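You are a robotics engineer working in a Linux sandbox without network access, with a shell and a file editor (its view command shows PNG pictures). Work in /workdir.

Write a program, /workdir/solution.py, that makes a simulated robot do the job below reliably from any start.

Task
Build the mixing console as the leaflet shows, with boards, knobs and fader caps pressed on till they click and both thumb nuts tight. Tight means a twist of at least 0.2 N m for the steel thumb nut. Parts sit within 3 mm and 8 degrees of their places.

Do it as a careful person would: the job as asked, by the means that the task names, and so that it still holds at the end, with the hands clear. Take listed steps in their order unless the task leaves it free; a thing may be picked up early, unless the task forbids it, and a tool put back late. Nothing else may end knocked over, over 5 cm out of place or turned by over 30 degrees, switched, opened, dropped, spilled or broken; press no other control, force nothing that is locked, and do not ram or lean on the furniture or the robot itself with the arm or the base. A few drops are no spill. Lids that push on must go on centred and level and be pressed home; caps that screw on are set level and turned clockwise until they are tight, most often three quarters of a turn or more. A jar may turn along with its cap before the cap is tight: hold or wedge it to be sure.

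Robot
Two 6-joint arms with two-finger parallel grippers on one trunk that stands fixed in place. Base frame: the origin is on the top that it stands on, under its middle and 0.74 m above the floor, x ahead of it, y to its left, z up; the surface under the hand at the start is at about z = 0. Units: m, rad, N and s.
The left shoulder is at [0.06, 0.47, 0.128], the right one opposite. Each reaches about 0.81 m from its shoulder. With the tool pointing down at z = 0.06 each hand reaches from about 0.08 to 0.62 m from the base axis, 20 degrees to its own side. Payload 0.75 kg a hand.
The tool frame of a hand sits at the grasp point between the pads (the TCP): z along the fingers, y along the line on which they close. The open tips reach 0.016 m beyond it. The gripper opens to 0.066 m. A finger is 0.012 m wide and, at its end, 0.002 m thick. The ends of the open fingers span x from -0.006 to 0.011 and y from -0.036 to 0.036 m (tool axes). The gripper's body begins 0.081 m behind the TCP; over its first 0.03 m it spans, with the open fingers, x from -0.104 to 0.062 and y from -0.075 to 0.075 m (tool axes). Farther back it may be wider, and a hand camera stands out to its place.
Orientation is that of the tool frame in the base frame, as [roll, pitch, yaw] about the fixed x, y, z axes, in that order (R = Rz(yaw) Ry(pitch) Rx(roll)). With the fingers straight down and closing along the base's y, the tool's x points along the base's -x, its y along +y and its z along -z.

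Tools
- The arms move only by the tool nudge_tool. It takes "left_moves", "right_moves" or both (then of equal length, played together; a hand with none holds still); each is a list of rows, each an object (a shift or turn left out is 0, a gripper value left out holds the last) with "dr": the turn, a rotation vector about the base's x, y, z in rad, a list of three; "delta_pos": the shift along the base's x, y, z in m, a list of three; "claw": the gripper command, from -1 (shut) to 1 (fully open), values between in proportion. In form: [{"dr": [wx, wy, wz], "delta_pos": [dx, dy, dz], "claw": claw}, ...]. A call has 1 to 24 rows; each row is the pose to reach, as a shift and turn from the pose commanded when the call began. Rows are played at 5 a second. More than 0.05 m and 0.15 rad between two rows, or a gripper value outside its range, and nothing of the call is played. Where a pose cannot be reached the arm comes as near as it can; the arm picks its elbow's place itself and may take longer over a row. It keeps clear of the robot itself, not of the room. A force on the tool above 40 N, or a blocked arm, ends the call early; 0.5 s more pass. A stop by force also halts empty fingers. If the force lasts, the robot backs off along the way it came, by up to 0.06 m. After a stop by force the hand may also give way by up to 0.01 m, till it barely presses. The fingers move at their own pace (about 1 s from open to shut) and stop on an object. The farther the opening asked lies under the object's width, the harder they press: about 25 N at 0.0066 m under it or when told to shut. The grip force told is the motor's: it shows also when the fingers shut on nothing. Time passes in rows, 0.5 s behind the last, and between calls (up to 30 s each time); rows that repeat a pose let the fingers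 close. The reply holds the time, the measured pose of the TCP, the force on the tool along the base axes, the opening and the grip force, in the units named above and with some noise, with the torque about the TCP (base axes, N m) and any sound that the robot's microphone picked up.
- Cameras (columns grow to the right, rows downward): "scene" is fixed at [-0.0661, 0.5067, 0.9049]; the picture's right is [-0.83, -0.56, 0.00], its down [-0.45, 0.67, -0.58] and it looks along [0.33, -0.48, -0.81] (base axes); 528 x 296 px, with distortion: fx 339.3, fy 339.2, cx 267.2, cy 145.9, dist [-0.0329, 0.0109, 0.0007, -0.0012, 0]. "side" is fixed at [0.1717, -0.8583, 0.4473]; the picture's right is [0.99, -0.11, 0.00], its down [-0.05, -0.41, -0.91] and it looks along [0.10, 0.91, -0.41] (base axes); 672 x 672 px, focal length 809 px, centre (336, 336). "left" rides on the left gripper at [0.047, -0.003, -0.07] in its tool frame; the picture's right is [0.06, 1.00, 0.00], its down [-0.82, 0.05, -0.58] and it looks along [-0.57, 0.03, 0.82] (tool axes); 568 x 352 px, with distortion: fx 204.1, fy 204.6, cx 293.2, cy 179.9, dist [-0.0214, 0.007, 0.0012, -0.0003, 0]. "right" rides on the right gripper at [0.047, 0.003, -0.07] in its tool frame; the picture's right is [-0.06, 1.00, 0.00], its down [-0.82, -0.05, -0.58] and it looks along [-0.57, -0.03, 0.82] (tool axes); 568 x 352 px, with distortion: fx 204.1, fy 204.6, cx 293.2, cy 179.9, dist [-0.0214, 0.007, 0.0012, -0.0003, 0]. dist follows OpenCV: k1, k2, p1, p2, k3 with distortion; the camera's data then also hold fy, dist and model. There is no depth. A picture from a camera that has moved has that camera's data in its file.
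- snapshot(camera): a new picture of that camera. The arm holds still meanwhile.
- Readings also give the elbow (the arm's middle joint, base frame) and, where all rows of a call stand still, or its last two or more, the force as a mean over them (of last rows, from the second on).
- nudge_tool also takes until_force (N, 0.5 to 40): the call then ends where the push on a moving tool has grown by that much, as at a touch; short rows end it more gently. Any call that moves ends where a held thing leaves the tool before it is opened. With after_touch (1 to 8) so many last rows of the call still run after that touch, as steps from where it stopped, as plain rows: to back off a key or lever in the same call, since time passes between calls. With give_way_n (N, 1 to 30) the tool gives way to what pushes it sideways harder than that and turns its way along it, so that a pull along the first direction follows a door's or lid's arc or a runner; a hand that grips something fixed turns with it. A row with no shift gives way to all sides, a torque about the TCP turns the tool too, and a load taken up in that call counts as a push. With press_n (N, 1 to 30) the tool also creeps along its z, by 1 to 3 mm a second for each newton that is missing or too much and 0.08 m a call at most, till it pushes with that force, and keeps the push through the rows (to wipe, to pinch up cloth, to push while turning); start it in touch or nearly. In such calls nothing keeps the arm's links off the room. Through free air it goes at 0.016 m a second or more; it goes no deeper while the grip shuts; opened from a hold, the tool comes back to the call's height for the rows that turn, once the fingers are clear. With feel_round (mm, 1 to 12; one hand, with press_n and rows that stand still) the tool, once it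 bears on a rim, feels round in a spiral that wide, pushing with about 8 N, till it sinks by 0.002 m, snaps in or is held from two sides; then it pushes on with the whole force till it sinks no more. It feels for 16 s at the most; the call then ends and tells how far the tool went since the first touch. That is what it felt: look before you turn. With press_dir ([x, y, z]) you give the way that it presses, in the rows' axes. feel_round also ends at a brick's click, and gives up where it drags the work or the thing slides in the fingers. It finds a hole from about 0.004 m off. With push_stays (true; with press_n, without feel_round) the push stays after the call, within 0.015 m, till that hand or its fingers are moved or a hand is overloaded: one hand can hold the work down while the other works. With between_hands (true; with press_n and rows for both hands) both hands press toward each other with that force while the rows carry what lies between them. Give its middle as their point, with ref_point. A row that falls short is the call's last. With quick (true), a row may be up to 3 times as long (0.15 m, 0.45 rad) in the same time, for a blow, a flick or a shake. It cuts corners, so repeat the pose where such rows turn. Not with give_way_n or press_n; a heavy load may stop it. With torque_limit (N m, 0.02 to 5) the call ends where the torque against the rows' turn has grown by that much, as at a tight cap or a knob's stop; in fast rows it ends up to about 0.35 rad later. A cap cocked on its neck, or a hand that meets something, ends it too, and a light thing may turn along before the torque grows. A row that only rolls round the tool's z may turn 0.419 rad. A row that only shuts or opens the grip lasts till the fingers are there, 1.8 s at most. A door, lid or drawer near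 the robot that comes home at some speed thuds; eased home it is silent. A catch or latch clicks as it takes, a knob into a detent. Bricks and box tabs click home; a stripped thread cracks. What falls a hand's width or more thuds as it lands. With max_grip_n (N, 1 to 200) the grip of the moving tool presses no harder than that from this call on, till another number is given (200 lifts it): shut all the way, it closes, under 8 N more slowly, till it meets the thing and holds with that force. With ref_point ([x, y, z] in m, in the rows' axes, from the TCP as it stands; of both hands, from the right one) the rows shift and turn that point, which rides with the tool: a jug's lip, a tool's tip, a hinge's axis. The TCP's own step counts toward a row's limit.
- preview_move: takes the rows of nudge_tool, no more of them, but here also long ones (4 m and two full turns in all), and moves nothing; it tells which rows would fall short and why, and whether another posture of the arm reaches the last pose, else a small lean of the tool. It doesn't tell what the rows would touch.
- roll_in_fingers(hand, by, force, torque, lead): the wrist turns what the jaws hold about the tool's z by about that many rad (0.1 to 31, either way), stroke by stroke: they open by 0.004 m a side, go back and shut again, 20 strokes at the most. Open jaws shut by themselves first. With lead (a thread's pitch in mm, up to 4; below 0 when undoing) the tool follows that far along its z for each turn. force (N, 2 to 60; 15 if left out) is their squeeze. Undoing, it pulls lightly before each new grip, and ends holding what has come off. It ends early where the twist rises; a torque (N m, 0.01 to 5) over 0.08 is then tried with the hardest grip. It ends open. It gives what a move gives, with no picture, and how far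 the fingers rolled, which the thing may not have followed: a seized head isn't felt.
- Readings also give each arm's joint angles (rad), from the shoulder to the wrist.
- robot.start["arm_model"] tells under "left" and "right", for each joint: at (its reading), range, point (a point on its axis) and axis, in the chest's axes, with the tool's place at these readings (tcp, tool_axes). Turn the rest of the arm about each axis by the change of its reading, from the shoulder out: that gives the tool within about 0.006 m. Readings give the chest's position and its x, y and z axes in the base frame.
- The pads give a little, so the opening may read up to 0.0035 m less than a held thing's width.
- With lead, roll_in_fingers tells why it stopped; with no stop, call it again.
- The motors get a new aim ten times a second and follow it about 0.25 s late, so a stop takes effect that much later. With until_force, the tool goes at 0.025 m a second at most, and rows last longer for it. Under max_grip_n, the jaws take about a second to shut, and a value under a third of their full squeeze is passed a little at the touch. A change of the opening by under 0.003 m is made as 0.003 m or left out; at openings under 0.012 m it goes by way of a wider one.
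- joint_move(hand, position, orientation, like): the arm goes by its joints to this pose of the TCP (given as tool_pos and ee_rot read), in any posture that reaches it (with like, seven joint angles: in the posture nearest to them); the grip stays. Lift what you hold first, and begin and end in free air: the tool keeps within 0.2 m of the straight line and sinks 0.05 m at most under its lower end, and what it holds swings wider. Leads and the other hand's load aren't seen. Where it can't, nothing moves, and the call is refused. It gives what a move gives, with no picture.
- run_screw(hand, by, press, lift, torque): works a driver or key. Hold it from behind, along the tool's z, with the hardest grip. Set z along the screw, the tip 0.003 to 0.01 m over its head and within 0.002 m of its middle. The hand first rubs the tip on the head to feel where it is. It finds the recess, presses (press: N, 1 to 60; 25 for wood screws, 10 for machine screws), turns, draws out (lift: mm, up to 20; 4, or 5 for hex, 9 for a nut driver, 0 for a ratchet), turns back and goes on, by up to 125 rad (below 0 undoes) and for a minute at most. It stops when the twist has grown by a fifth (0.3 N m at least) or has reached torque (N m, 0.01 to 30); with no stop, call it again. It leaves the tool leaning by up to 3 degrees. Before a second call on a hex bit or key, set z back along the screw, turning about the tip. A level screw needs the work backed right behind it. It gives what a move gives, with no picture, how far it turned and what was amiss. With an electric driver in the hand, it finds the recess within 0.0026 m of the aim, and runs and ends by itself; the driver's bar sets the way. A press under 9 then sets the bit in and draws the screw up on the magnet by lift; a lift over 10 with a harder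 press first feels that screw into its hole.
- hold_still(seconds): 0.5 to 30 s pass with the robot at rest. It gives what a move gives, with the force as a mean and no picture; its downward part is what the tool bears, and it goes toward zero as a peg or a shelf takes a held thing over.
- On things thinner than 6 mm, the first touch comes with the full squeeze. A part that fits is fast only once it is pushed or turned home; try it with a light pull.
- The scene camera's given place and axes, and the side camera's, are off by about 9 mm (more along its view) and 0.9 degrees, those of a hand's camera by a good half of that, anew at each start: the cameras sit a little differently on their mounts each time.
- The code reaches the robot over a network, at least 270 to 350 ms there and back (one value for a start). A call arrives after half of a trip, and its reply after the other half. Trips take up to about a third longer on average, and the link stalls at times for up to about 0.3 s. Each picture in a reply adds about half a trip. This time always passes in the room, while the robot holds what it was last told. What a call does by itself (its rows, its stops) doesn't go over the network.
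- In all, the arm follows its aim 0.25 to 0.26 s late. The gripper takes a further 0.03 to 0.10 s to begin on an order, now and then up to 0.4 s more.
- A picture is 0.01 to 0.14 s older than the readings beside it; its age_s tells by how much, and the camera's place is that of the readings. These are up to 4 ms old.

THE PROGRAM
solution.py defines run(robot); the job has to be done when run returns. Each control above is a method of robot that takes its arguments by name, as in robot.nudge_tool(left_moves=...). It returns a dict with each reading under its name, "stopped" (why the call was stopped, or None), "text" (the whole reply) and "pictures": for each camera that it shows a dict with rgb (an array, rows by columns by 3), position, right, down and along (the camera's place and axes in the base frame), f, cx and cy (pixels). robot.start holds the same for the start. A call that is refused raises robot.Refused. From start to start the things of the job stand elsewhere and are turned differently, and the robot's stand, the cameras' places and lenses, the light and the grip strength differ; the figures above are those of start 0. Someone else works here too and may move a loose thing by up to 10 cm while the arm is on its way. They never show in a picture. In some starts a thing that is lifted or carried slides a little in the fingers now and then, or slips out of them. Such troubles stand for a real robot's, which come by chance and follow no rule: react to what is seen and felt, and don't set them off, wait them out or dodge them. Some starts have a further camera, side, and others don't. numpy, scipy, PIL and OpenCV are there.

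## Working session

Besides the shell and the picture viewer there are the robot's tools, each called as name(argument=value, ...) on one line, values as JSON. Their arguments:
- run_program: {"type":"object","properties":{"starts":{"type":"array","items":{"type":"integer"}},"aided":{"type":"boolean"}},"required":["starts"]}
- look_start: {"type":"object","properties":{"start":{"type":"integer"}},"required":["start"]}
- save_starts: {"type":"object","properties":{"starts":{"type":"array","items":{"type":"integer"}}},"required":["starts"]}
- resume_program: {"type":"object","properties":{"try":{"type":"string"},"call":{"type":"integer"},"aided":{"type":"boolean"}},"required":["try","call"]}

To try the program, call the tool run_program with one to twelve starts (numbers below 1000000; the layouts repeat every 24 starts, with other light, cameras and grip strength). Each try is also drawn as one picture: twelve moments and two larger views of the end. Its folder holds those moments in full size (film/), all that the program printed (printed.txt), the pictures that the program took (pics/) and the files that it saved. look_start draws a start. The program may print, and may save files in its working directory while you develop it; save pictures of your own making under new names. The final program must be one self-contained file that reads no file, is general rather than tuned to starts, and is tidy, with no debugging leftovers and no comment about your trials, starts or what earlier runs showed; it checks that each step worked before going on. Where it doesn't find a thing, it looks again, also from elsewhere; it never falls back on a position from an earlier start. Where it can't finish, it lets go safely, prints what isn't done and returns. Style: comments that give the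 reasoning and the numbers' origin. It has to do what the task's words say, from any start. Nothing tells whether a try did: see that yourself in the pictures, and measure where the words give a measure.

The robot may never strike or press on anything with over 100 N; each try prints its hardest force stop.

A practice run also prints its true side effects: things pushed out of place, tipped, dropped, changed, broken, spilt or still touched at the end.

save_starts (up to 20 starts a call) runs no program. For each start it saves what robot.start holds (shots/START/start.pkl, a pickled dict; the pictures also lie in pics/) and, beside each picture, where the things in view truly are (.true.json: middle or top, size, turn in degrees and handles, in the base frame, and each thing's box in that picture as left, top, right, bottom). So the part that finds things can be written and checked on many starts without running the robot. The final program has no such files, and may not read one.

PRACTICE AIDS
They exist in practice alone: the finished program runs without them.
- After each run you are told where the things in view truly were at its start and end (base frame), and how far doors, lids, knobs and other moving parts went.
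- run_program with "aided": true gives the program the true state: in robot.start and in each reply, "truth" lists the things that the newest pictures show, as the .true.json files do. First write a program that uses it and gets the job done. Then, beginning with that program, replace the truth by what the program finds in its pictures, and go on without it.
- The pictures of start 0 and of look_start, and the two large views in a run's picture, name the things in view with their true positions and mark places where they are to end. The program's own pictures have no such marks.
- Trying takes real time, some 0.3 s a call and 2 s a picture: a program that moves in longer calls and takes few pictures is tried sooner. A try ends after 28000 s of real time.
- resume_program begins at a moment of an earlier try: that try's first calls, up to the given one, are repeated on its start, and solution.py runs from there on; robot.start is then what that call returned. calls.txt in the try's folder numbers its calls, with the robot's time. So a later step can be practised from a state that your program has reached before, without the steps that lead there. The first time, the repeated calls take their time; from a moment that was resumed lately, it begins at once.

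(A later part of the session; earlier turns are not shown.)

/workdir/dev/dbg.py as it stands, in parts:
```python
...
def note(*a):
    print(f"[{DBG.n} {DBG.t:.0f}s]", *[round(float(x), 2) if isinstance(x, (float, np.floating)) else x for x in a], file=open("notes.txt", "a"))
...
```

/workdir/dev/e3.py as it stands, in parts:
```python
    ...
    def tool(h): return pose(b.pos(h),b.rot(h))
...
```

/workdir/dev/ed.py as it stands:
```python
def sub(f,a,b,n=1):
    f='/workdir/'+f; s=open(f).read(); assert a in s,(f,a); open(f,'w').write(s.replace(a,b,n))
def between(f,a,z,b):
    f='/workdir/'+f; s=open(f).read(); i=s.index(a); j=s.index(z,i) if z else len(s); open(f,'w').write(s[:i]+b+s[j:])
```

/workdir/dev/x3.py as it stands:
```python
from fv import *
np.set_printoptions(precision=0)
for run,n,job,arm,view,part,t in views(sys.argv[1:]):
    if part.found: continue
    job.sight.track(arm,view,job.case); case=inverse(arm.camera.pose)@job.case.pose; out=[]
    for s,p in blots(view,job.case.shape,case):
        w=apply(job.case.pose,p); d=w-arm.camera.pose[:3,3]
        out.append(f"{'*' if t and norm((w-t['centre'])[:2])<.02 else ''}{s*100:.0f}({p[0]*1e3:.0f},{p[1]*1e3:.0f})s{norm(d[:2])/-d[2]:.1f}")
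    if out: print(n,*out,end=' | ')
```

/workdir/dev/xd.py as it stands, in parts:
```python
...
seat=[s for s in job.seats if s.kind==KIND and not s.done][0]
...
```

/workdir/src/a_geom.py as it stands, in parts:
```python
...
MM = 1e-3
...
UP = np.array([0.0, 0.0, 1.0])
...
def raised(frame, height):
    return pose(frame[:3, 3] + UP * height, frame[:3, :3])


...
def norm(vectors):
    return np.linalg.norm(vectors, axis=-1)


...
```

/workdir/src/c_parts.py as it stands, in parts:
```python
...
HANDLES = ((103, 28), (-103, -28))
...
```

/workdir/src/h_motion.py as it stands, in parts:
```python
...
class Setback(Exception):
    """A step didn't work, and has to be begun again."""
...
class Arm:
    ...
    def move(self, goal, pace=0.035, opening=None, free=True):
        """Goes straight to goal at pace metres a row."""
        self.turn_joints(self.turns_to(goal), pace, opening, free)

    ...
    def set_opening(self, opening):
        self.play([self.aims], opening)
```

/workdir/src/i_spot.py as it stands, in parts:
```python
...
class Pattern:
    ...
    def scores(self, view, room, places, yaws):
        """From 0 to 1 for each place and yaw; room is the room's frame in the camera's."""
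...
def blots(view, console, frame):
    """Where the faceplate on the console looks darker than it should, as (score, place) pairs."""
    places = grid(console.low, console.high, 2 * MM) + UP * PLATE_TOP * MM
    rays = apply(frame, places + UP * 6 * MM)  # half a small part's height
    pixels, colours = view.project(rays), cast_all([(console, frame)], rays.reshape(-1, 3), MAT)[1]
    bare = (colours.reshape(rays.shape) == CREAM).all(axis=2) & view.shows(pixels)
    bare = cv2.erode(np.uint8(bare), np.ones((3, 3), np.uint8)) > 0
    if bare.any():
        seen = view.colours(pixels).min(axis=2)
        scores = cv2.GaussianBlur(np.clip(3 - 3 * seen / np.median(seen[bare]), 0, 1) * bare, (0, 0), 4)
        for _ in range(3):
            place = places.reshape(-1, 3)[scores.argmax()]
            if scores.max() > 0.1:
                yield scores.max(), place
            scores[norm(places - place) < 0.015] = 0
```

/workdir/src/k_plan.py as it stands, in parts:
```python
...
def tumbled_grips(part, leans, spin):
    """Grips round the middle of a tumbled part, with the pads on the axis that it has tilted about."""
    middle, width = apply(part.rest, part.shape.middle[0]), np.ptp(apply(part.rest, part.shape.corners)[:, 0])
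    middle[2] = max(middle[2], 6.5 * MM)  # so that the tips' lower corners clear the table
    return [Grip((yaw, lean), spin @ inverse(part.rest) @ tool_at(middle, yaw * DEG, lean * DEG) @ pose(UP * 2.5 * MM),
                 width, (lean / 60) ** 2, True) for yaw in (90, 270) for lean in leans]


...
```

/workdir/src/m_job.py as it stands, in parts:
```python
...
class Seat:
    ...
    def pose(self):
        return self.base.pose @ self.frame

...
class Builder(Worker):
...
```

```bash
cd /workdir/dev; cat > e8.py <<'E'
from ed import *
sub('src/i_spot.py','''    bare = cv2.erode(np.uint8(bare), np.ones((3, 3), np.uint8)) > 0
''','''    bare = cv2.erode(np.uint8(bare), np.ones((3, 3), np.uint8)) > 0
    bare &= rays @ frame[:3, 2] < -0.74 * norm(rays)  # seen steeply, as it mirrors things otherwise
    for handle in HANDLES:  # their shadows
        bare &= (np.abs(places[..., :2] / MM - handle) > (14, 39)).any(axis=2)
''')
sub('src/i_spot.py',"if scores.max() > 0.1:","if scores.max() > 0.17:")
E
python3 e8.py; python3 x3.py 33.77; rm -f notes.txt; cd ..;  ./mk '{"state":"/workdir/runs/033_start77/st/587.pk","stop_at":"nut on","limit":5,"fix":"KIND=\"nut\";DROPS=[(1,(30,90)),(1,(100,120)),(1,(0,150)),(1,(0,10)),(1,(60,30))]\nfor p in job.parts:\n if p.kind==\"nut\": p.shape=nut_shape(); p.mistakes=[]\nexec(open(\"/workdir/dev/xd.py\").read())"}'
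```

```text
290 39(106,-23)s0.2 30(90,-23)s0.2 24(82,11)s0.2 | 379 25(82,29)s0.8 22(80,13)s0.7 19(-98,-83)s0.7 | 563 41(94,-83)s0.1 35(88,-69)s0.1 33(104,-71)s0.2 | 565 48(104,-37)s0.2 40(110,-23)s0.1 39(90,-31)s0.2 | 590 *62(88,-29)s0.6 *48(82,-15)s0.6 43(102,-23)s0.5 | 594 *27(86,-35)s0.7 | 596 *55(94,-27)s0.8 *32(88,-13)s0.9 30(104,-15)s0.8 | 598 *45(88,-31)s0.7 *31(78,-19)s0.7 30(102,-25)s0.6 | 611 32(-78,-37)s0.6 25(-80,-21)s0.5 | 613 18(-80,-43)s0.4 | 626 *60(80,-19)s0.6 *49(96,-21)s0.5 41(78,-3)s0.6 | 630 *56(88,-31)s0.6 *42(82,-17)s0.6 *41(100,-21)s0.5 | 
```

resume_program(try="033_start77", call=587, aided=true)

```text
start 77: the program ran to its end; ended at 1749 s after 299 calls; force stops 0; side effects: none; picture: runs/034_start77/film.png
truly, at the start (base frame, m): console case middle [0.29, 0.045, 0.024], turned -92.0 degrees; needle meter middle [0.419, -0.321, 0.011], turned -112.0 degrees; faceplate middle [0.252, 0.343, 0.014], turned -95.0 degrees; red channel board middle [0.234, -0.212, 0.016], turned -97.0 degrees; yellow channel board middle [0.229, -0.148, 0.016], turned -88.0 degrees; green channel board middle [0.215, -0.278, 0.016], turned -81.0 degrees; blue channel board middle [0.259, -0.354, 0.016], turned -75.0 degrees; steel thumb nut middle [0.408, -0.154, 0.007], turned -89.0 degrees; steel thumb nut middle [0.463, -0.179, 0.007], turned -66.0 degrees; red fader cap middle [0.321, -0.17, 0.007], turned -107.0 degrees; console knob middle [0.413, 0.151, 0.009], turned -89.0 degrees; yellow fader cap middle [0.464, -0.24, 0.007], turned -89.0 degrees; console knob middle [0.439, 0.366, 0.009], turned -78.0 degrees; green fader cap middle [0.371, -0.114, 0.007], turned -87.0 degrees; console knob middle [0.399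, 0.212, 0.009], turned -85.0 degrees; blue fader cap middle [0.371, -0.257, 0.007], turned -121.0 degrees
truly, at the end (base frame, m): console case middle [0.29, 0.045, 0.024], turned -92.0 degrees; needle meter middle [0.348, 0.043, 0.017], turned -92.0 degrees; faceplate middle [0.29, 0.045, 0.042], turned -92.0 degrees; red channel board middle [0.274, 0.105, 0.028], turned -91.0 degrees; yellow channel board middle [0.273, 0.065, 0.028], turned -92.0 degrees; green channel board middle [0.271, 0.026, 0.028], turned -91.0 degrees; blue channel board middle [0.27, -0.014, 0.028], turned -92.0 degrees; steel thumb nut middle [0.229, -0.053, 0.043], turned -107.0 degrees; steel thumb nut middle [0.464, -0.18, 0.007], turned -65.0 degrees; red fader cap middle [0.321, -0.17, 0.007], turned -107.0 degrees; console knob middle [0.413, 0.151, 0.009], turned -89.0 degrees; yellow fader cap middle [0.464, -0.24, 0.007], turned -89.0 degrees; console knob middle [0.439, 0.366, 0.009], turned -78.0 degrees; green fader cap middle [0.371, -0.114, 0.007], turned -87.0 degrees; console knob middle [0.399, 0.212, 0.009], turned -85.0 degrees; blue fader cap middle [0.371, -0.257, 0.007], turned -121.0 degrees
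Setback: the left arm stopped: stopped in row 7 (left hand): the held thing left the tool; the commanded pose is now the measured one.
```

```bash
cd /workdir; cat > xs <<'E'
#!/bin/bash
W=150 ./nt $1 0 9999 ' X drop|found (nut|knob|.* cap)|SETB|SEAT|RIGHT|CRASH|route' | sed -E 's/\(\[[-0-9]+, [-0-9]+, 24\], [-0-9.]+, 0\), //; s/CHECK found //; s/true-est//; s/yaw [-0-9.]+ [-0-9.]+ //; s/\.[0-9]*//g' | tr '\n' ';'
E
chmod +x xs; ./xs 34.77
```

```text
590 nut est [445 -166 7]  [1 6 0] tilt 0 180;593 nut est [450 -166 7]  [-3 6 -0] tilt 180 180;593 RIGHTING nut 180 105 1 right (270, 34) [94 -163 15];617 nut est [97 -153 12]  [-5 1 0] tilt 90 90;617 RIGHTING nut 90 15 1 right (90, -41) [98 -160 2];642 nut est [97 -158 7]  [-3 1 -0] tilt 0 0;658 X dropped [([140, -4, 7], -131, 0), ([464, -180, 7], -65, 0)] clicks 4;666 nut est [146 -6 7]  [-6 2 -0] tilt 0 0;670 nut est [145 -6 7]  [-5 2 -0] tilt 0 0;685 X dropped [([223, 33, 43], -96, 90), ([464, -180, 7], -65, 0)] clicks 4;693 nut est [243 29 42]  [-20 3 0] tilt 90 90;696 nut est [230 30 42]  [-7 2 0] tilt 90 90;696 RIGHTING nut 90 15 0 left (90, -41) [81 160 2];705 SETBACK the left arm stopped: stopped in row 7 (left hand): the held thing left the tool; the commanded pose is now the measured one;709 nut est [273 27 42]  [-39 6 -5] tilt 90 0;712 nut est [240 30 37]  [-6 3 -0] tilt 0 0;727 X dropped [([232, 31, 37], -107, 0), ([464, -180, 7], -65, 0)] clicks 4;731 nut est [261 107 42]  [-29 -76 -5] tilt 90 0;734 nut est [237 27 37]  [-5 3 -0] tilt 0 0;753 X dropped [([232, 15, 37], -107, 0), ([464, -180, 7], -65, 0)] clicks 4;761 nut est [231 6 42]  [1 8 -5] tilt 90 0;765 nut est [237 12 37]  [-5 2 -0] tilt 0 0;781 X dropped [([231, 10, 37], -107, 0), ([464, -180, 7], -65, 0)] clicks 4;781 SEAT front thumb nut;785 nut est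 [237 6 37]  [-6 3 -0] tilt 0 0;789 nut est [236 7 37]  [-5 2 -0] tilt 0 0;886 SEATED front thumb nut True False [0 0 -0 0 -0 0];
```

```bash
cd /workdir; W=140 ./nt 34.77 789 886 'PLAN|PECK|SLID|held|sunk|lower|seated' | sed 's/CHECK held nut//; s/yaw.*//'; W=140 ./nt 34.77 800 815 'look|inhand'
```

```text
789 PLAN nut 0.01 right open 38.2 grip 0.0 margin 0.55 0.54 None
800  est [235.8 6.9 67.2] true-est [-5.8 4.1 -0.2] 
803  est [234.1 -56.8 77.6] true-est [-6.1 3.8 0.4] 
805  est [234.4 -56.9 66.7] true-est [-5.4 4.9 -0.7] 
808 PECK nut [0. 0.] [-0.2 0.2] [-0.2 -1.3 0.1 0.4 0.2 12.] [0.4 -0.2]
810  est [236.5 -57.2 57.9] true-est [-5.5 4.2 0.1] 
816 PECK nut [0.8 0.] [0.8 -1.] [-0.2 -1.4 -0.1 -0.6 1.3 12.7] [-0.6 -1.3]
818  est [236.6 -56.3 58.7] true-est [-5.6 4.3 -0.7] 
823 PECK nut [-0.8 0.] [-0.5 0.2] [-0.3 -1.3 0. -2.1 0.3 12.9] [-2.1 -0.3]
825  est [236.2 -54.2 59.2] true-est [-6.2 4.2 -0.2] 
831 PECK nut [0. 0.8] [-0.3 0.1] [-0.5 -1.4 0.1 -1.4 -0.4 12.8] [-1.4 0.4]
833  est [234.6 -55.4 59.] true-est [-5.6 4.4 -1.] 
838 PECK nut [0. -0.8] [-0.3 -0.9] [-0.1 -1.6 -0.2 -0.9 1.2 12.9] [-0.9 -1.2]
840  est [236.5 -56.8 59.1] true-est [-5.5 4.8 -0.1] 
846 PECK nut [0.8 0.8] [0.8 0.4] [-0.6 -1.8 -0. -0.5 -1. 12.8] [-0.5 1.]
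848  est [233.9 -55.7 59.] true-est [-5.9 4.7 -1.] 
854 PECK nut [-0.8 -0.8] [-0.1 -0.4] [0.1 -1.7 0.1 -2.2 1.2 12.9] [-2.2 -1.2]
856  est [235.9 -53.8 60.2] true-est [-5.9 4.8 -0.2] 
862 PECK nut [0.8 -0.8] [0.6 -0.4] [0.2 -2.2 0.1 -0.2 1.7 12.8] [-0.2 -1.7]
864  est [237.1 -56.7 60.6] true-est [-6.1 4.7 -0.6] 
870 PECK nut [-0.8 0.8] [-0.4 0.3] [-0.3 -1.5 -0. -1.6 -0.6 13.1] [-1.6 0.6]
872  est [234.9 -55.2 57.8] true-est [-5.9 4.2 -0.8] 
878 PECK nut [1.6 0.] [0.9 0.] [-0.2 -2.5 -0. 0.9 -0.1 7.6] [0.9 0.1]
879  est [235.1 -57.3 50.3] true-est [-6.1 4.3 -0.3] 
879 sunk? [-0.2 -2.5 -0.1 0.9 -0.1 7.5]
880 lower [-0.2 -2.4 -0.1 1.3 -0.2 1.] [-1. -1.7 -6.3]
886 CHECK seated nut est [235.1 -56.7 42.8] true-est [-6.1 3.7 0.2] 
800 look nut 0.64/90 2.2;
800 inhand nut [-0.4 1.7 0. 1. -0. 0.3] [3.2 0.4 -3.2] 24.3
803 look case 0.82/541 0.4; nut 0.82/91 2.8;
803 inhand nut [-0.4 2.8 0. 0.9 -0.1 0.1] [1.5 0. -2.3] 24.3
805 look case 0.83/636 0.4; nut 0.75/91 1.8;
805 inhand nut [-0.4 2.9 0. 1. -0.1 0.] [0.7 0.1 -1.6] 24.3
810 look case 0.84/702 0.2; nut 0.86/87 1.3;
810 inhand nut [-0.4 3.1 0. 0.9 -0.1 -0.1] [0.5 -0.1 -1.2] 24.3
```

```bash
cd /workdir; W=140 ./nt 34.77 700 705 'settle|shut'; cd dev; cat > e8.py <<'E'
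from ed import *
sub('src/k_plan.py',"max(middle[2], 6.5 * MM)","max(middle[2], 8.4 * MM)")
sub('src/k_plan.py',"pose(UP * 2.5 * MM),","pose(UP * 5 * MM),")
E
python3 e8.py; cat > xe.py <<'E'
# slip right over the seat
ins=Builder.insert; cnt=collections.Counter()
def insert(self,arm,seat):
    ins(self,arm,seat); cnt[seat.kind]+=1
    if seat.kind!='plate' and cnt[seat.kind]==1:
        arm.set_opening(arm.opening+.006); note('X slip'); arm.move(raised(arm.tool.pose,.012),.005); arm.set_opening(0); raise Setback('test slip')
Builder.insert=insert
job.seats=[s for s in job.seats if s.kind in('meter','board','plate') or s.name.startswith(('front','red'))]
E
cd ..; ./mk '{"state":"/workdir/runs/030_start87/st/182.pk","limit":6,"fix":"job.link.clicks=4;KIND=\"plate\";DROPS=[(1,(0,-60)),(1,(-10,-120)),(1,(0,-30))]\nfor p in job.parts:\n if p.kind==\"nut\": p.shape=nut_shape(); p.mistakes=[]\nexec(open(\"/workdir/dev/xd.py\").read());exec(open(\"/workdir/dev/xe.py\").read())"}'
```

```text
701 settle [0. -0.1 0.1 0.1 0.4 -4.]
702 settle [0. -0.2 0.1 0.7 1.1 -0.5]
703 settle [0.1 0.1 -0.1 -0.3 0.7 -0.7]
704 shut 24.8
704 CHECK shut nut est [230.5 30.3 42.1] true-est [-7.5 1.7 0.9] yaw -97.8 -96.0 tilt 90.0 90
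```

resume_program(try="030_start87", call=182, aided=true)

```text
start 87: the program ran to its end; ended at 1307 s after 490 calls; force stops 0; side effects: none; picture: runs/035_start87/film.png
truly, at the start (base frame, m): console case middle [0.266, 0.038, 0.024], turned -85.0 degrees; needle meter middle [0.447, -0.336, 0.011], turned -60.0 degrees; faceplate middle [0.263, 0.353, 0.014], turned -76.0 degrees; red channel board middle [0.201, -0.216, 0.016], turned -92.0 degrees; yellow channel board middle [0.231, -0.162, 0.016], turned -91.0 degrees; green channel board middle [0.256, -0.279, 0.016], turned -93.0 degrees; blue channel board middle [0.251, -0.377, 0.016], turned -109.0 degrees; steel thumb nut middle [0.45, -0.189, 0.007], turned -113.0 degrees; steel thumb nut middle [0.414, -0.26, 0.007], turned -124.0 degrees; red fader cap middle [0.405, -0.111, 0.007], turned -78.0 degrees; console knob middle [0.397, 0.179, 0.009], turned -110.0 degrees; yellow fader cap middle [0.364, -0.298, 0.007], turned -80.0 degrees; console knob middle [0.449, 0.387, 0.009], turned -99.0 degrees; green fader cap middle [0.409, -0.015, 0.007], turned -63.0 degrees; console knob middle [0.423, 0.27, 0.009], turned -101.0 degrees; blue fader cap middle [0.369, -0.24, 0.007], turned -95.0 degrees
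truly, at the end (base frame, m): console case middle [0.265, 0.037, 0.024], turned -86.0 degrees; needle meter middle [0.323, 0.041, 0.017], turned -85.0 degrees; faceplate middle [0.264, 0.037, 0.042], turned -86.0 degrees; red channel board middle [0.243, 0.096, 0.028], turned -86.0 degrees; yellow channel board middle [0.246, 0.056, 0.028], turned -85.0 degrees; green channel board middle [0.249, 0.016, 0.028], turned -86.0 degrees; blue channel board middle [0.252, -0.024, 0.028], turned -86.0 degrees; steel thumb nut middle [0.215, -0.067, 0.037], turned -130.0 degrees; steel thumb nut middle [0.414, -0.26, 0.007], turned -124.0 degrees; red fader cap middle [0.221, 0.094, 0.039], turned -86.0 degrees; console knob middle [0.275, 0.098, 0.041], turned -130.0 degrees; yellow fader cap middle [0.364, -0.298, 0.007], turned -80.0 degrees; console knob middle [0.449, 0.387, 0.009], turned -99.0 degrees; green fader cap middle [0.411, -0.016, 0.007], turned -63.0 degrees; console knob middle [0.423, 0.269, 0.009], turned -101.0 degrees; blue fader cap middle [0.369, -0.24, 0.007], turned -95.0 degrees
Setback: the plate isn't under the hand.
Setback: the right arm stopped: stopped in row 7 (right hand): the held thing left the tool; the commanded pose is now the measured one.
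The console is built.
```

```bash
cd /workdir; ls; cat mk mkrel mockall; wc -l src/*; ls runs | tail -30
```

```text
__pycache__
cfg.json
dev
lay.py
mk
mkrel
mockall
nt
old
pics
runs
shots
solution.py
src
start0
states.txt
truth_tab.py
v
xs
#!/bin/bash
# dev build; optional JSON config
cd /workdir; (echo 'import os; os.environ["OMP_NUM_THREADS"] = os.environ["OPENBLAS_NUM_THREADS"] = "1"'; cat src/[a-y]_*.py dev/dbg.py) > solution.py; echo "${1:-{\}}" > cfg.json; python3 -m py_compile solution.py
#!/bin/bash
# clean build
cd /workdir; cat src/[a-y]_*.py | grep -v '#DEV$' | sed 's/^#REL//' > solution.py; python3 -m py_compile solution.py; wc -l solution.py
#!/bin/bash
cd /workdir/dev; python3 mock.py 0 1 2 3 4 5 6 7 8 9 10 11 > /tmp/m1.txt & python3 mock.py 12 13 14 15 16 17 18 19 20 21 22 23 > /tmp/m2.txt; wait
cat /tmp/m1.txt /tmp/m2.txt | uniq | tr '\n' ' ' | sed -E "s/The console is built. */ok /g; s/ [0-9]+s cpu [0-9]+ relays//g; s/'//g; s/routes ([0-9]*)/r\1 |/g" | cut -c1-2500; echo
   102 src/a_geom.py
   124 src/b_shape.py
    90 src/c_parts.py
   223 src/d_view.py
    45 src/e_fingers.py
    39 src/f_arm.py
   123 src/g_belief.py
   262 src/h_motion.py
   172 src/i_spot.py
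   246 src/j_sight.py
   256 src/k_plan.py
   242 src/l_work.py
   304 src/m_job.py
  2228 total
024_start62
024_start64
024_start65
024_start66
024_start69
025_start72
025_start75
025_start79
025_start82
026_start75
027_start75
028_start75
029_start75
030_start73
030_start74
030_start76
030_start77
030_start78
030_start80
030_start81
030_start83
030_start84
030_start85
030_start86
030_start87
031_start87
032_start78
033_start77
034_start77
035_start87
```

```bash
cd /workdir; cat src/a_geom.py src/b_shape.py src/c_parts.py src/d_view.py
```

```text
import collections
import itertools

import cv2
import numpy as np
from scipy.spatial.transform import Rotation

MM = 1e-3
DEG = np.pi / 180
HANDS = ("left", "right")
UP = np.array([0.0, 0.0, 1.0])


# ---------------------------------------------------------------------------
# Poses. A pose is a 4x4 matrix; a small change of pose is a 6-vector: a
# rotation vector, then a shift.
# ---------------------------------------------------------------------------

def turn(vector):
    return Rotation.from_rotvec(vector).as_matrix()


def turn_of(matrix):
    return Rotation.from_matrix(matrix).as_rotvec()


def pose(place=(0, 0, 0), axes=None, yaw=0.0):
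    result = np.eye(4)
    result[:3, :3] = turn(UP * yaw) if axes is None else axes
    result[:3, 3] = place
    return result


def inverse(frame):
    return pose(-frame[:3, :3].T @ frame[:3, 3], frame[:3, :3].T)


def apply(frame, points):
    return np.asarray(points, float) @ frame[:3, :3].T + frame[:3, 3]


def twist(change):
    return pose(change[3:], turn(change[:3]))


def twist_of(frame):
    return np.r_[turn_of(frame[:3, :3]), frame[:3, 3]]


def adjoint(frame):
    """Takes a small change given in the frame's own axes to its parent's."""
    result = np.zeros((6, 6))
    result[:3, :3] = result[3:, 3:] = frame[:3, :3]
    result[3:, :3] = np.cross(frame[:3, 3], frame[:3, :3].T).T
    return result


def carried(covariance, frame):
    """Takes the covariance of such a change to the parent's axes."""
    return adjoint(frame) @ covariance @ adjoint(frame).T


def step_between(start, end):
    """The turn and shift, along the room's axes, that take one pose to another."""
    return np.r_[turn_of(end[:3, :3] @ start[:3, :3].T), end[:3, 3] - start[:3, 3]]


def stepped(frame, step):
    return pose(frame[:3, 3] + step[3:], turn(step[:3]) @ frame[:3, :3])


def raised(frame, height):
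    return pose(frame[:3, 3] + UP * height, frame[:3, :3])


def yaw_of(frame):
    return np.arctan2(frame[1, 0] - frame[0, 1], frame[0, 0] + frame[1, 1])


def tilt_of(frame):
    return np.arccos(np.clip(frame[2, 2], -1, 1))


def wrap(angle, period=2 * np.pi):
    return (angle + period / 2) % period - period / 2


def norm(vectors):
    return np.linalg.norm(vectors, axis=-1)


def grid(low, high, step):
    """Points on the table, centred between two corners."""
    lines = [(a + b) / 2 + step * (np.arange(int((b - a) / step) + 1) - int((b - a) / step) / 2)
             for a, b in zip(low[:2], high[:2])]
    return np.stack(np.meshgrid(*lines, [0.0], indexing="ij"), axis=-1)[:, :, 0]


def spread(degrees, millimetres):
    """Covariance of a pose from its deviations (one number, or one for each axis)."""
    return np.diag(np.r_[np.ones(3) * degrees * DEG, np.ones(3) * millimetres * MM] ** 2)


# ---------------------------------------------------------------------------
# Shapes: upright boxes and cylinders with a colour for top and sides.
# ---------------------------------------------------------------------------

def box(x, y, width, depth, foot, top, colour, side=None, traced=True, is_round=False):
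    """A solid in mm. One that isn't traced only hides what lies behind it."""
    if side is None:
        side = 0.5 * np.array(colour)  # the light comes from above
    return ((x, y, (foot + top) / 2), (width / 2, depth / 2, (top - foot) / 2),
            is_round, colour, side, traced)


def cylinder(x, y, diameter, foot, top, colour, side=None, traced=True):
    return box(x, y, diameter, diameter, foot, top, colour, side, traced, True)


def patch(x, y, width, depth, level, colour, traced=True):
    """A print or a hole: a solid too thin to have sides."""
    return box(x, y, width, depth, level, level + 0.02, colour, colour, traced)


def disc(x, y, diameter, level, colour, traced=True):
    return cylinder(x, y, diameter, level, level + 0.02, colour, colour, traced)


class Shape:
    def __init__(self, solids, shiny=False, gloss=None):
        self.solids = solids
        self.gloss = gloss  # the colour that the lamp's glare washes out
        self.shiny = shiny  # bright in the open, but dark where it mirrors the hand
        middle, half, self.round, self.top, self.side, self.traced = (
            np.array(column) for column in zip(*solids))
        self.middle, self.half = middle * MM, half * MM
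        self.low = (self.middle - self.half).min(axis=0)
        self.high = (self.middle + self.half).max(axis=0)
        self.centre = (self.low + self.high) / 2
        self.radius = norm(self.high - self.centre)
        self.corners = np.array(list(itertools.product(*zip(self.low, self.high))))
        self.fixed_edges = self._join(
            edge for index in np.flatnonzero(self.traced) for edge in self._rims(index))
        # Points all over it, for keeping the hands clear.
        skin = [edge[0][::4] for index in np.flatnonzero(self.half[:, 2] > 0.1 * MM) for edge in self._rims(index)]
        skin += [grid(middle - half, middle + half, 0.015).reshape(-1, 3) + UP * (middle + half)
                 for middle, half in zip(self.middle[~self.round], self.half[~self.round])]
        self.skin = np.vstack(skin)

    def joined(self, other, place):
        """This shape with another at a place in it. A shiny one's colours are too unsure to trace."""
        return Shape(self.solids + [(middle + place / MM, *rest, traced and not other.shiny)
                                    for middle, *rest, traced in other.solids])

    def resting(self, axes):
        """Its pose when it is turned to some axes and let down on the table."""
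        return pose(-np.r_[(axes @ self.centre)[:2], (self.skin @ axes[2]).min()], axes)

    @staticmethod
    def _join(edges):
        return [np.concatenate(column) for column in zip(*edges)]

    @staticmethod
    def _line(index, middle, along, half):
        """Points 1 mm apart, their directions, their solid, their number on the edge."""
        count = max(1, int(2 * half / MM) - 1)
        steps = np.arange(count) - (count - 1) / 2
        return (middle + np.outer(steps * MM, along), np.tile(along, (count, 1)),
                np.full(count, index), np.arange(count))

    def _rims(self, index):
        middle, half, axes = self.middle[index], self.half[index], np.eye(3)
        levels = (1, -1) if half[2] > 0.1 * MM else (1,)
        for level in levels:
            centre = middle + UP * level * half[2]
            if self.round[index]:
                count = int(2 * np.pi * half[0] / MM)
                angle = np.arange(count) * 2 * np.pi / count
                out = np.c_[np.cos(angle), np.sin(angle), np.zeros(count)]
                yield centre + out * half[0], np.cross(UP, out), np.full(count, index), np.arange(count)
                continue
            for axis, sign in itertools.product((0, 1), (1, -1)):
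                yield self._line(index, centre + sign * half * axes[1 - axis], axes[axis], half[axis])
        if not self.round[index] and half[2] > 2 * MM:
            for signs in itertools.product((1, -1), (1, -1), (0,)):
                yield self._line(index, middle + half * signs, UP, half[2])

    def edges(self, eye):
        """All edges, with the cylinders' outlines as they lie when seen from the eye."""
        edges = [self.fixed_edges]
        for index in np.flatnonzero(self.traced & self.round & (self.half[:, 2] > 2 * MM)):
            away, radius = (eye - self.middle[index])[:2], self.half[index, 0]
            if norm(away) > radius:
                for sign in (1, -1):
                    angle = np.arctan2(away[1], away[0]) + sign * np.arccos(radius / norm(away))
                    middle = self.middle[index] + radius * np.array([np.cos(angle), np.sin(angle), 0])
                    edges.append(self._line(index, middle, UP, self.half[index, 2]))
        return self._join(edges)

    def cast(self, eye, rays):
        """For each ray the multiple of it at which it meets the shape, and the colour there."""
        depth, colour = np.full(len(rays), np.inf), np.zeros((len(rays), 3))
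        rays = np.where(np.abs(rays) < 1e-9, 1e-9, rays)
        offset = self.middle - eye
        # Only a ray that meets a solid's bounding sphere gets the exact test.
        along = (rays / norm(rays)[:, None]) @ offset.T
        ray, solid = np.nonzero(along ** 2 > norm(offset) ** 2 - norm(self.half) ** 2)
        if not len(ray):
            return depth, colour
        way, offset, half = rays[ray], offset[solid], self.half[solid]
        enter, leave = offset / way - half / np.abs(way), offset / way + half / np.abs(way)
        wall_in, wall_out = enter[:, :2].max(axis=1), leave[:, :2].min(axis=1)
        flat = (way[:, :2] ** 2).sum(axis=1)
        nearest = (way[:, :2] * offset[:, :2]).sum(axis=1) / flat
        chord = nearest ** 2 - ((offset[:, :2] ** 2).sum(axis=1) - half[:, 0] ** 2) / flat
        chord = np.sign(chord) * np.sqrt(np.abs(chord))
        wall_in = np.where(self.round[solid], nearest - chord, wall_in)
        wall_out = np.where(self.round[solid], nearest + chord, wall_out)
        first = np.maximum(wall_in, enter[:, 2])
        hits = np.flatnonzero((first <= np.minimum(wall_out, leave[:, 2])) & (first > 0))
        hits = hits[np.argsort(-first[hits])]  # the nearest hit is written last
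        on_top = enter[hits, 2] >= wall_in[hits]
        depth[ray[hits]] = first[hits]
        colour[ray[hits]] = np.where(on_top[:, None], self.top[solid[hits]], self.side[solid[hits]])
        return depth, colour



# ---------------------------------------------------------------------------
# The kit, measured from close pictures (mm). Each part has its origin under
# its middle, x to the right and y towards the back of the finished console.
# ---------------------------------------------------------------------------

COLOURS = {"red": (195, 55, 50), "yellow": (225, 185, 45), "green": (45, 135, 65), "blue": (50, 90, 185)}
LANES = dict(zip(COLOURS, (-60, -20, 20, 60)))  # the leaflet's order, from the left
STUDS = ((100, -58), (-100, 58))
HANDLES = ((103, 28), (-103, -28))
BLACK, WHITE, STEEL, SLATE, CREAM = (35, 35, 35), (235, 235, 230), (190, 190, 190), (62, 62, 68), (215, 210, 190)
FLOOR, BOARD_LEVEL, PLATE_LEVEL = 6, 12, 28  # the heights in the case at which parts rest
PIN_TOP, PLATE_TOP, LEVER_TOP, SHAFT_TOP, STUD_TOP = 21, 30, 30, 32, 48
BOARD_Y, METER_Y = -18, 58  # in the case
LEVER_Y, SHAFT_Y = -22, 32  # on a board


def case_shape():
    solids = [box(0, 0, 244, 163, 0, FLOOR, SLATE, traced=False)]
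    for name, x in LANES.items():
        solids += [patch(x, BOARD_Y, 26.3, 72.3, 6.3, COLOURS[name]), box(x, -1, 19.7, 5.9, 6.3, 11.5, (55, 55, 55))]
        for y in (BOARD_Y - 48, BOARD_Y + 48):
            solids += [cylinder(x + side, y, 8, FLOOR, BOARD_LEVEL, (200, 160, 65), (60, 45, 20)) for side in (11, -11)]
            solids.append(cylinder(x - 11, y, 4, BOARD_LEVEL, PIN_TOP, (90, 80, 70), (70, 55, 40), False))
    frame = dict(foot=FLOOR, top=11.7, colour=(55, 55, 55), side=(20, 20, 20))
    for side, stud in zip((1, -1), STUDS):
        solids += [box(side * 126.9, 0, 11.4, 167.2, 0, 30.2, (120, 85, 70), (50, 35, 25)),
                   box(0, side * 81, 242, 2.9, 0, PLATE_LEVEL, SLATE),
                   cylinder(*stud, 6, PLATE_LEVEL, STUD_TOP - 1, STEEL, (150, 145, 135), False),
                   cylinder(*stud, 13, FLOOR, PLATE_LEVEL, (170, 165, 155), (55, 55, 52)),
                   box(side * 26.1, METER_Y, 2.9, 37, **frame)]
        solids += [box(side * 15, METER_Y + y, 21, 2.9, **frame) for y in (17, -17)]
    solids.append(cylinder(-99, -50, 33, FLOOR, 22, (175, 100, 50), (70, 35, 15), False))
    solids += [cylinder(99, y, 13.6, FLOOR, 24.6, (55, 60, 115), (20, 20, 50)) for y in (35, 56)]
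    return Shape(solids)


def plate_shape():
    hole = (75, 90, 82)
    solids = [box(0, 0, 240.2, 165.2, 0, 2, CREAM), patch(0, METER_Y, 41.9, 23.9, 2, hole)]
    for name, x in LANES.items():
        solids += [patch(x, -31, 5, 53.8, 2, hole), disc(x, BOARD_Y + SHAFT_Y, 8.8, 2, hole),
                   patch(x, -71, 23.9, 7.9, 2, COLOURS[name])]
    for stud, (x, y) in zip(STUDS, HANDLES):
        # The polished handles mirror what is round them, so their edges aren't used.
        solids += [disc(*stud, 7, 2, hole), box(x, y, 10.5, 64, 16.5, 27, STEEL, (140, 138, 128), False)]
        solids += [box(x, y + end, 8, 8, 2, 16.5, STEEL, (140, 138, 128), False) for end in (27, -27)]
    return Shape(solids)


def board_shape(colour):
    return Shape([box(0, 0, 34, 108, 0, 1.6, colour),
                  disc(-11, 48, 4.8, 1.6, (95, 115, 100)), disc(-11, -48, 4.8, 1.6, (95, 115, 100)),
                  box(0, -13, 12, 58, 1.6, 12.6, (215, 215, 215), 0.6 * np.array(colour) + 20),
                  patch(0, -13, 2, 50, 12.6, BLACK),
                  box(0, LEVER_Y, 1.7, 8, 12.6, LEVER_TOP - 0.7, STEEL, (110, 108, 90)),
                  box(0, SHAFT_Y, 13.7, 13.7, 1.6, 12.4, (45, 80, 65)),
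                  cylinder(0, SHAFT_Y, 6, 12.4, SHAFT_TOP, STEEL, (150, 150, 145), False),
                  box(4, 46, 9.8, 5.8, 1.6, 3.6, (50, 50, 50))], gloss=colour)


def meter_shape():
    return Shape([box(0, 0, 48, 29.8, 0, 21.1, (50, 48, 48)), patch(0, 2.3, 42.9, 20.2, 21.1, (240, 230, 185)),
                  patch(11, 5, 8, 3, 21.12, COLOURS["red"], False)])


def cap_shape(colour):
    return Shape([box(0, 0, 13.8, 21.9, 0, 12.5, colour, 0.62 * np.array(colour) - 12),
                  patch(0, 0, 12.3, 1.8, 12.5, WHITE)], gloss=colour)


def knob_shape():
    return Shape([cylinder(0, 0, 18, 0, 14.8, BLACK, (28, 28, 28)), cylinder(0, 0, 16.4, 14.8, 17, BLACK, BLACK),
                  disc(0, 0, 12.8, 17, (175, 175, 175))])


def nut_shape():
    colours = (205, 203, 200), (80, 90, 82)
    return Shape([cylinder(0, 0, 24.2, 6, 14, *colours), cylinder(0, 0, 19, 3.5, 6, colours[0], colours[0], False),
                  cylinder(0, 0, 15.5, 0, 3.5, *colours),
                  disc(0, 0, 6.2, 14, BLACK), disc(0, 0, 6.2, -0.02, BLACK)], shiny=True)


def leaflet_shape():
    """An A3 card. Only its lower part is traced: the rest is seen against the wall."""
    return Shape([box(0, 148.5, 420, 297, -2, 0, WHITE, WHITE, False), patch(0, 50, 420, 100, 0, WHITE)])


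LEAFLET_REST = pose([0, -0.04, 0.004], turn([60 * DEG, 0, 0]))  # it leans back on its easel

# ---------------------------------------------------------------------------
# Fitting a shape's edges to a picture.
# ---------------------------------------------------------------------------

# Brightness and two colour differences. Colour counts more, since shadows
# change little but the brightness.
OPPONENT = np.array([[0.33, 0.34, 0.33], [0.8, -0.8, 0.0], [0.45, 0.45, -0.9]], np.float32)


class View:
    """One picture with its lens. Points are given in the camera's frame."""

    def __init__(self, picture):
        self.rgb = np.asarray(picture["rgb"], np.uint8)
        self.size = np.array(self.rgb.shape[1::-1])
        self.focal = np.array([picture["f"], picture.get("fy", picture["f"])])
        self.centre = np.array([picture["cx"], picture["cy"]]) - 0.5  # counted from a pixel's middle
        self.dist = np.array(picture.get("dist", np.zeros(5)), float)
        self.smooth = cv2.GaussianBlur(self.rgb.astype(np.float32), (0, 0), 0.7)
        self.open = np.ones(self.rgb.shape[:2], np.uint8)  # 0 where the fingers are

    def project(self, points):
        depth = np.maximum(points[..., 2], 1e-3)
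        x, y = np.clip(points[..., 0] / depth, -3, 3), np.clip(points[..., 1] / depth, -3, 3)
        k1, k2, p1, p2, k3 = self.dist
        r2 = x * x + y * y
        gain = 1 + r2 * (k1 + r2 * (k2 + r2 * k3))
        bent = np.stack([x * gain + 2 * p1 * x * y + p2 * (r2 + 2 * x * x),
                         y * gain + 2 * p2 * x * y + p1 * (r2 + 2 * y * y)], axis=-1)
        return bent * self.focal + self.centre

    def rays(self, pixels):
        flat = (np.asarray(pixels, float).reshape(-1, 1, 2) - self.centre) / self.focal
        flat = cv2.undistortPoints(flat, np.eye(3), self.dist).reshape(-1, 2)
        return np.c_[flat, np.ones(len(flat))]

    def shows(self, pixels):
        inside = ((pixels > 2) & (pixels < self.size - 3)).all(axis=-1)
        index = np.clip(np.rint(pixels), 0, self.size - 1).astype(int)
        return inside & (self.open[index[..., 1], index[..., 0]] > 0)

    def colours(self, pixels):
        """Colours at a two-dimensional array of pixel positions."""
        return cv2.remap(self.smooth, pixels.astype(np.float32), None, cv2.INTER_LINEAR,
                         borderMode=cv2.BORDER_REPLICATE)


def cast_all(bodies, rays, background):
    """Casts rays from the camera at (shape, pose in the camera's frame) pairs."""
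    depth, colour = np.full(len(rays), np.inf), np.tile(np.asarray(background, float), (len(rays), 1))
    for shape, frame in bodies:
        near, tint = shape.cast(inverse(frame)[:3, 3], rays @ frame[:3, :3])
        closer = near < depth
        depth[closer], colour[closer] = near[closer], tint[closer]
    return depth, colour


class Trace:
    """Edge points of a body that a view should show, and the colours on their two sides."""

    def __init__(self, points, along, before, after, solid, shiny=False):
        self.points, self.along, self.shiny = points, along, shiny
        self.weights = np.bincount(solid)[solid] ** -0.5  # so that small details count beside long edges
        self.step, self.brightness = (after - before) @ OPPONENT.T, (after + before).mean(axis=1) / 2
        self.contrast = np.full(len(points), 50.0) if shiny else norm(self.step)

    def __len__(self):
        return len(self.points)

    def locate(self, view, frame):
        """The points' pixels, and unit vectors across the edges."""
        pixels = view.project(apply(frame, self.points))
        step = view.project(apply(frame, self.points + 0.1 * MM * self.along)) - pixels
        return pixels, np.c_[-step[:, 1], step[:, 0]] / np.maximum(norm(step), 1e-9)[:, None]

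    def slopes(self, view, frame, pixels, across):
        """How far each edge moves across itself (pixels) with a change of the body's pose."""
        moved = view.project(apply(frame, self.points[None] + 1e-5 * np.eye(3)[:, None]))
        shift = ((moved - pixels) * across).sum(axis=2).T / 1e-5
        return np.c_[np.cross(self.points, shift), shift]


def trace(view, shape, frame, others, background, gap=3.0):
    """Picks the visible edges with some contrast, a point about every gap pixels."""
    points, along, solid, number = shape.edges(inverse(frame)[:3, 3])
    seen = apply(frame, points)
    pixels = view.project(seen)
    step = view.project(apply(frame, points + MM * along)) - pixels
    stride = np.maximum(1, np.rint(gap / np.maximum(norm(step), 0.01))).astype(int)
    keep = np.flatnonzero((number % stride == stride // 2) & (seen[:, 2] > 0.02) & view.shows(pixels))
    bodies = [(shape, frame)] + list(others)
    if len(keep):
        depth, _ = cast_all(bodies, seen[keep], background)
        keep = keep[(1 - depth) * norm(seen[keep]) < 0.4 * MM]
    if not len(keep):
        return Trace(*np.zeros((4, 0, 3)), keep)
    across = np.c_[-step[keep, 1], step[keep, 0]] / np.maximum(norm(step[keep]), 1e-9)[:, None]
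    # A face narrower than the blur has no edge of its own, so each side has to
    # keep its colour for two pixels.
    beside = pixels[keep] + np.array([-2.0, -0.6, 0.6, 2.0])[:, None, None] * across
    colour = cast_all(bodies, view.rays(beside), background)[1].reshape(4, -1, 3)
    if shape.gloss is not None:
        glare = np.clip((view.colours(beside[[0, 0, 3, 3]]).min(axis=2) - 100) / 130, 0, 0.9)
        colour += (glare * (colour == shape.gloss).all(axis=2))[..., None] * (245 - colour)
    change = norm(np.diff(colour, axis=0) @ OPPONENT.T)
    clear = (change[1] > (1 if shape.shiny else 36)) & (np.maximum(change[0], change[2]) < 0.6 * change[1])
    keep = keep[clear]
    return Trace(points[keep], along[keep], colour[1][clear], colour[2][clear], solid[keep], shape.shiny)


def edge_candidates(view, edges, pixels, across, reach):
    """Searches across each edge for steps of the expected colours.

    Returns up to three offsets (pixels) for each point, and their worth from 0 to 1.
    """
    offsets = np.arange(-reach - 2, reach + 2.25, 0.5)
    line = pixels[:, None] + offsets[None, :, None] * across[:, None]
    profile = view.colours(line) @ OPPONENT.T
    slope, contrast = profile[:, 4:] - profile[:, :-4], edges.contrast[:, None]
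    match = norm(slope) if edges.shiny else (slope * edges.step[:, None]).sum(axis=2) / contrast
    low, mid, high = match[:, :-2], match[:, 1:-1], match[:, 2:]
    # In a shadow both sides are darker, and so the step is smaller.
    light = (profile[:, 3:-3, 0] + 10) / (edges.brightness[:, None] + 10)
    strength = np.clip(mid / (0.4 * contrast * np.clip(light, 0.5, 1.2)), 0, 1)
    likeness = np.clip(mid / (norm(slope[:, 1:-1]) + 1e-6), 0, 1)
    worth = (strength * likeness) ** 2 * ((mid > low) & (mid >= high) & (mid > 4))
    worth = worth * view.shows(line[:, 3:-3])
    best = np.argsort(-worth, axis=1)[:, :3]
    low, mid, high, worth = (np.take_along_axis(a, best, axis=1) for a in (low, mid, high, worth))
    fraction = np.clip(0.5 * (high - low) / np.maximum(2 * mid - low - high, 1e-6), -0.5, 0.5)
    return offsets[3:-3][best] + 0.5 * fraction, worth


EDGE_NOISE = 1.0  # pixels; more than one point's scatter, as neighbours err together


class Fit:
    """A body's pose in the camera's frame, and how well the picture bears it out."""

    def __init__(self, frame, information=None, pull=None, share=0.0, count=0):
        self.frame = frame
        self.information, self.pull = information, pull  # the edges' normal equations there
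        self.share, self.count = share, count  # share of the count of edge points that match
        self.inexact = spread(0.08, 0.12)  # what all edges may have wrong together

    def evidence(self, prior, covariance):
        """How well a prior explains the edges, as the logarithm of a likelihood."""
        covariance = covariance + self.inexact
        pull = self.pull - self.information @ twist_of(inverse(self.frame) @ prior)
        narrowing = np.eye(6) + self.information @ covariance
        return (pull @ covariance @ np.linalg.solve(narrowing, pull) - np.linalg.slogdet(narrowing)[1]) / 2

    def gain(self, prior, covariance, leeway):
        """How much better the edges are explained if the body has slid."""
        return self.evidence(prior, covariance + leeway) - self.evidence(prior, covariance)


def fit_edges(view, make_trace, start, prior, covariance, reaches):
    """Moves a body from start till its edges lie on the picture's.

    Each point may belong to any step near it or to none; the tolerance shrinks
    as the pose settles. The prior holds what the picture can't tell.
    """
    frame, stiffness = start, np.linalg.inv(covariance)
    for reach in reaches:
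        edges = make_trace(frame)
        if len(edges) < 6:
            return Fit(frame)
        pixels, across = edges.locate(view, frame)
        slopes = edges.slopes(view, frame, pixels, across)
        offsets, worth = edge_candidates(view, edges, pixels, across, reach)
        back = stiffness @ twist_of(inverse(frame) @ prior)
        change = np.zeros(6)
        for tolerance in np.geomspace(0.6 * reach, max(0.45, 0.12 * reach), 7):
            miss = offsets - (slopes @ change)[:, None]
            belief = worth * np.exp(-0.5 * (miss / tolerance) ** 2)
            belief /= belief.sum(axis=1, keepdims=True) + 0.15
            noise = max(EDGE_NOISE, tolerance) ** 2
            information = (slopes.T * belief.sum(axis=1)) @ slopes / noise
            pull = slopes.T @ (belief * offsets).sum(axis=1) / noise
            change = np.linalg.solve(information + stiffness, pull + back)
        frame = frame @ twist(change)
    matched = ((np.abs(miss) < 1.0) & (worth > 0.12)).any(axis=1)
    share = np.average(matched, weights=edges.weights)
    result = Fit(frame, information, pull - information @ change, share, len(edges))  #DEV
    result.dev = dict(edges=edges, matched=matched); return result  #DEV
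    return Fit(frame, information, pull - information @ change, share, len(edges))


def best_guess(view, edges, frame, changes, width):
    """Of many changes of a pose, the one with the right colours width pixels beside its edges."""
    pick = np.unique(np.linspace(0, len(edges) - 1, 70).astype(int))
    turns = frame[:3, :3] @ turn(changes[:, :3])
    seen = edges.points[pick] @ turns.transpose(0, 2, 1) + apply(frame, changes[:, 3:])[:, None]
    pixels = view.project(seen.astype(np.float32))
    across = edges.locate(view, frame)[1][pick] * width
    step = (view.colours(pixels + across) - view.colours(pixels - across)) @ OPPONENT.T
    contrast = edges.contrast[pick]
    match = norm(step) if edges.shiny else np.maximum((step * edges.step[pick]).sum(axis=2) / contrast, 0)
    score = np.minimum(match / (0.35 * contrast), 1) * (match / (norm(step) + 1e-6)) ** 2
    return frame @ twist(changes[np.argmax((score * view.shows(pixels)).sum(axis=1))])


GUESSES = np.vstack([np.zeros(6), np.random.default_rng(0).normal(size=(899, 6))])


def search(view, make_trace, frame, covariance):
    """Tries poses all over what the covariance allows, then closer round the best one."""
    scales, axes = np.linalg.eigh(covariance)
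    root = axes * np.sqrt(np.maximum(scales, 0))
    for _ in range(4):
        edges = make_trace(frame)
        if len(edges) < 6:
            break
        doubt = np.percentile(norm(edges.slopes(view, frame, *edges.locate(view, frame)) @ root), 75)
        if doubt < 1.8:
            break
        guesses = GUESSES[:int(np.clip(15 * doubt ** 2, 100, len(GUESSES)))]
        frame = best_guess(view, edges, frame, 1.3 * guesses @ root.T, np.clip(0.45 * doubt, 1.5, 7))
        root = root * 0.4
    return frame
```

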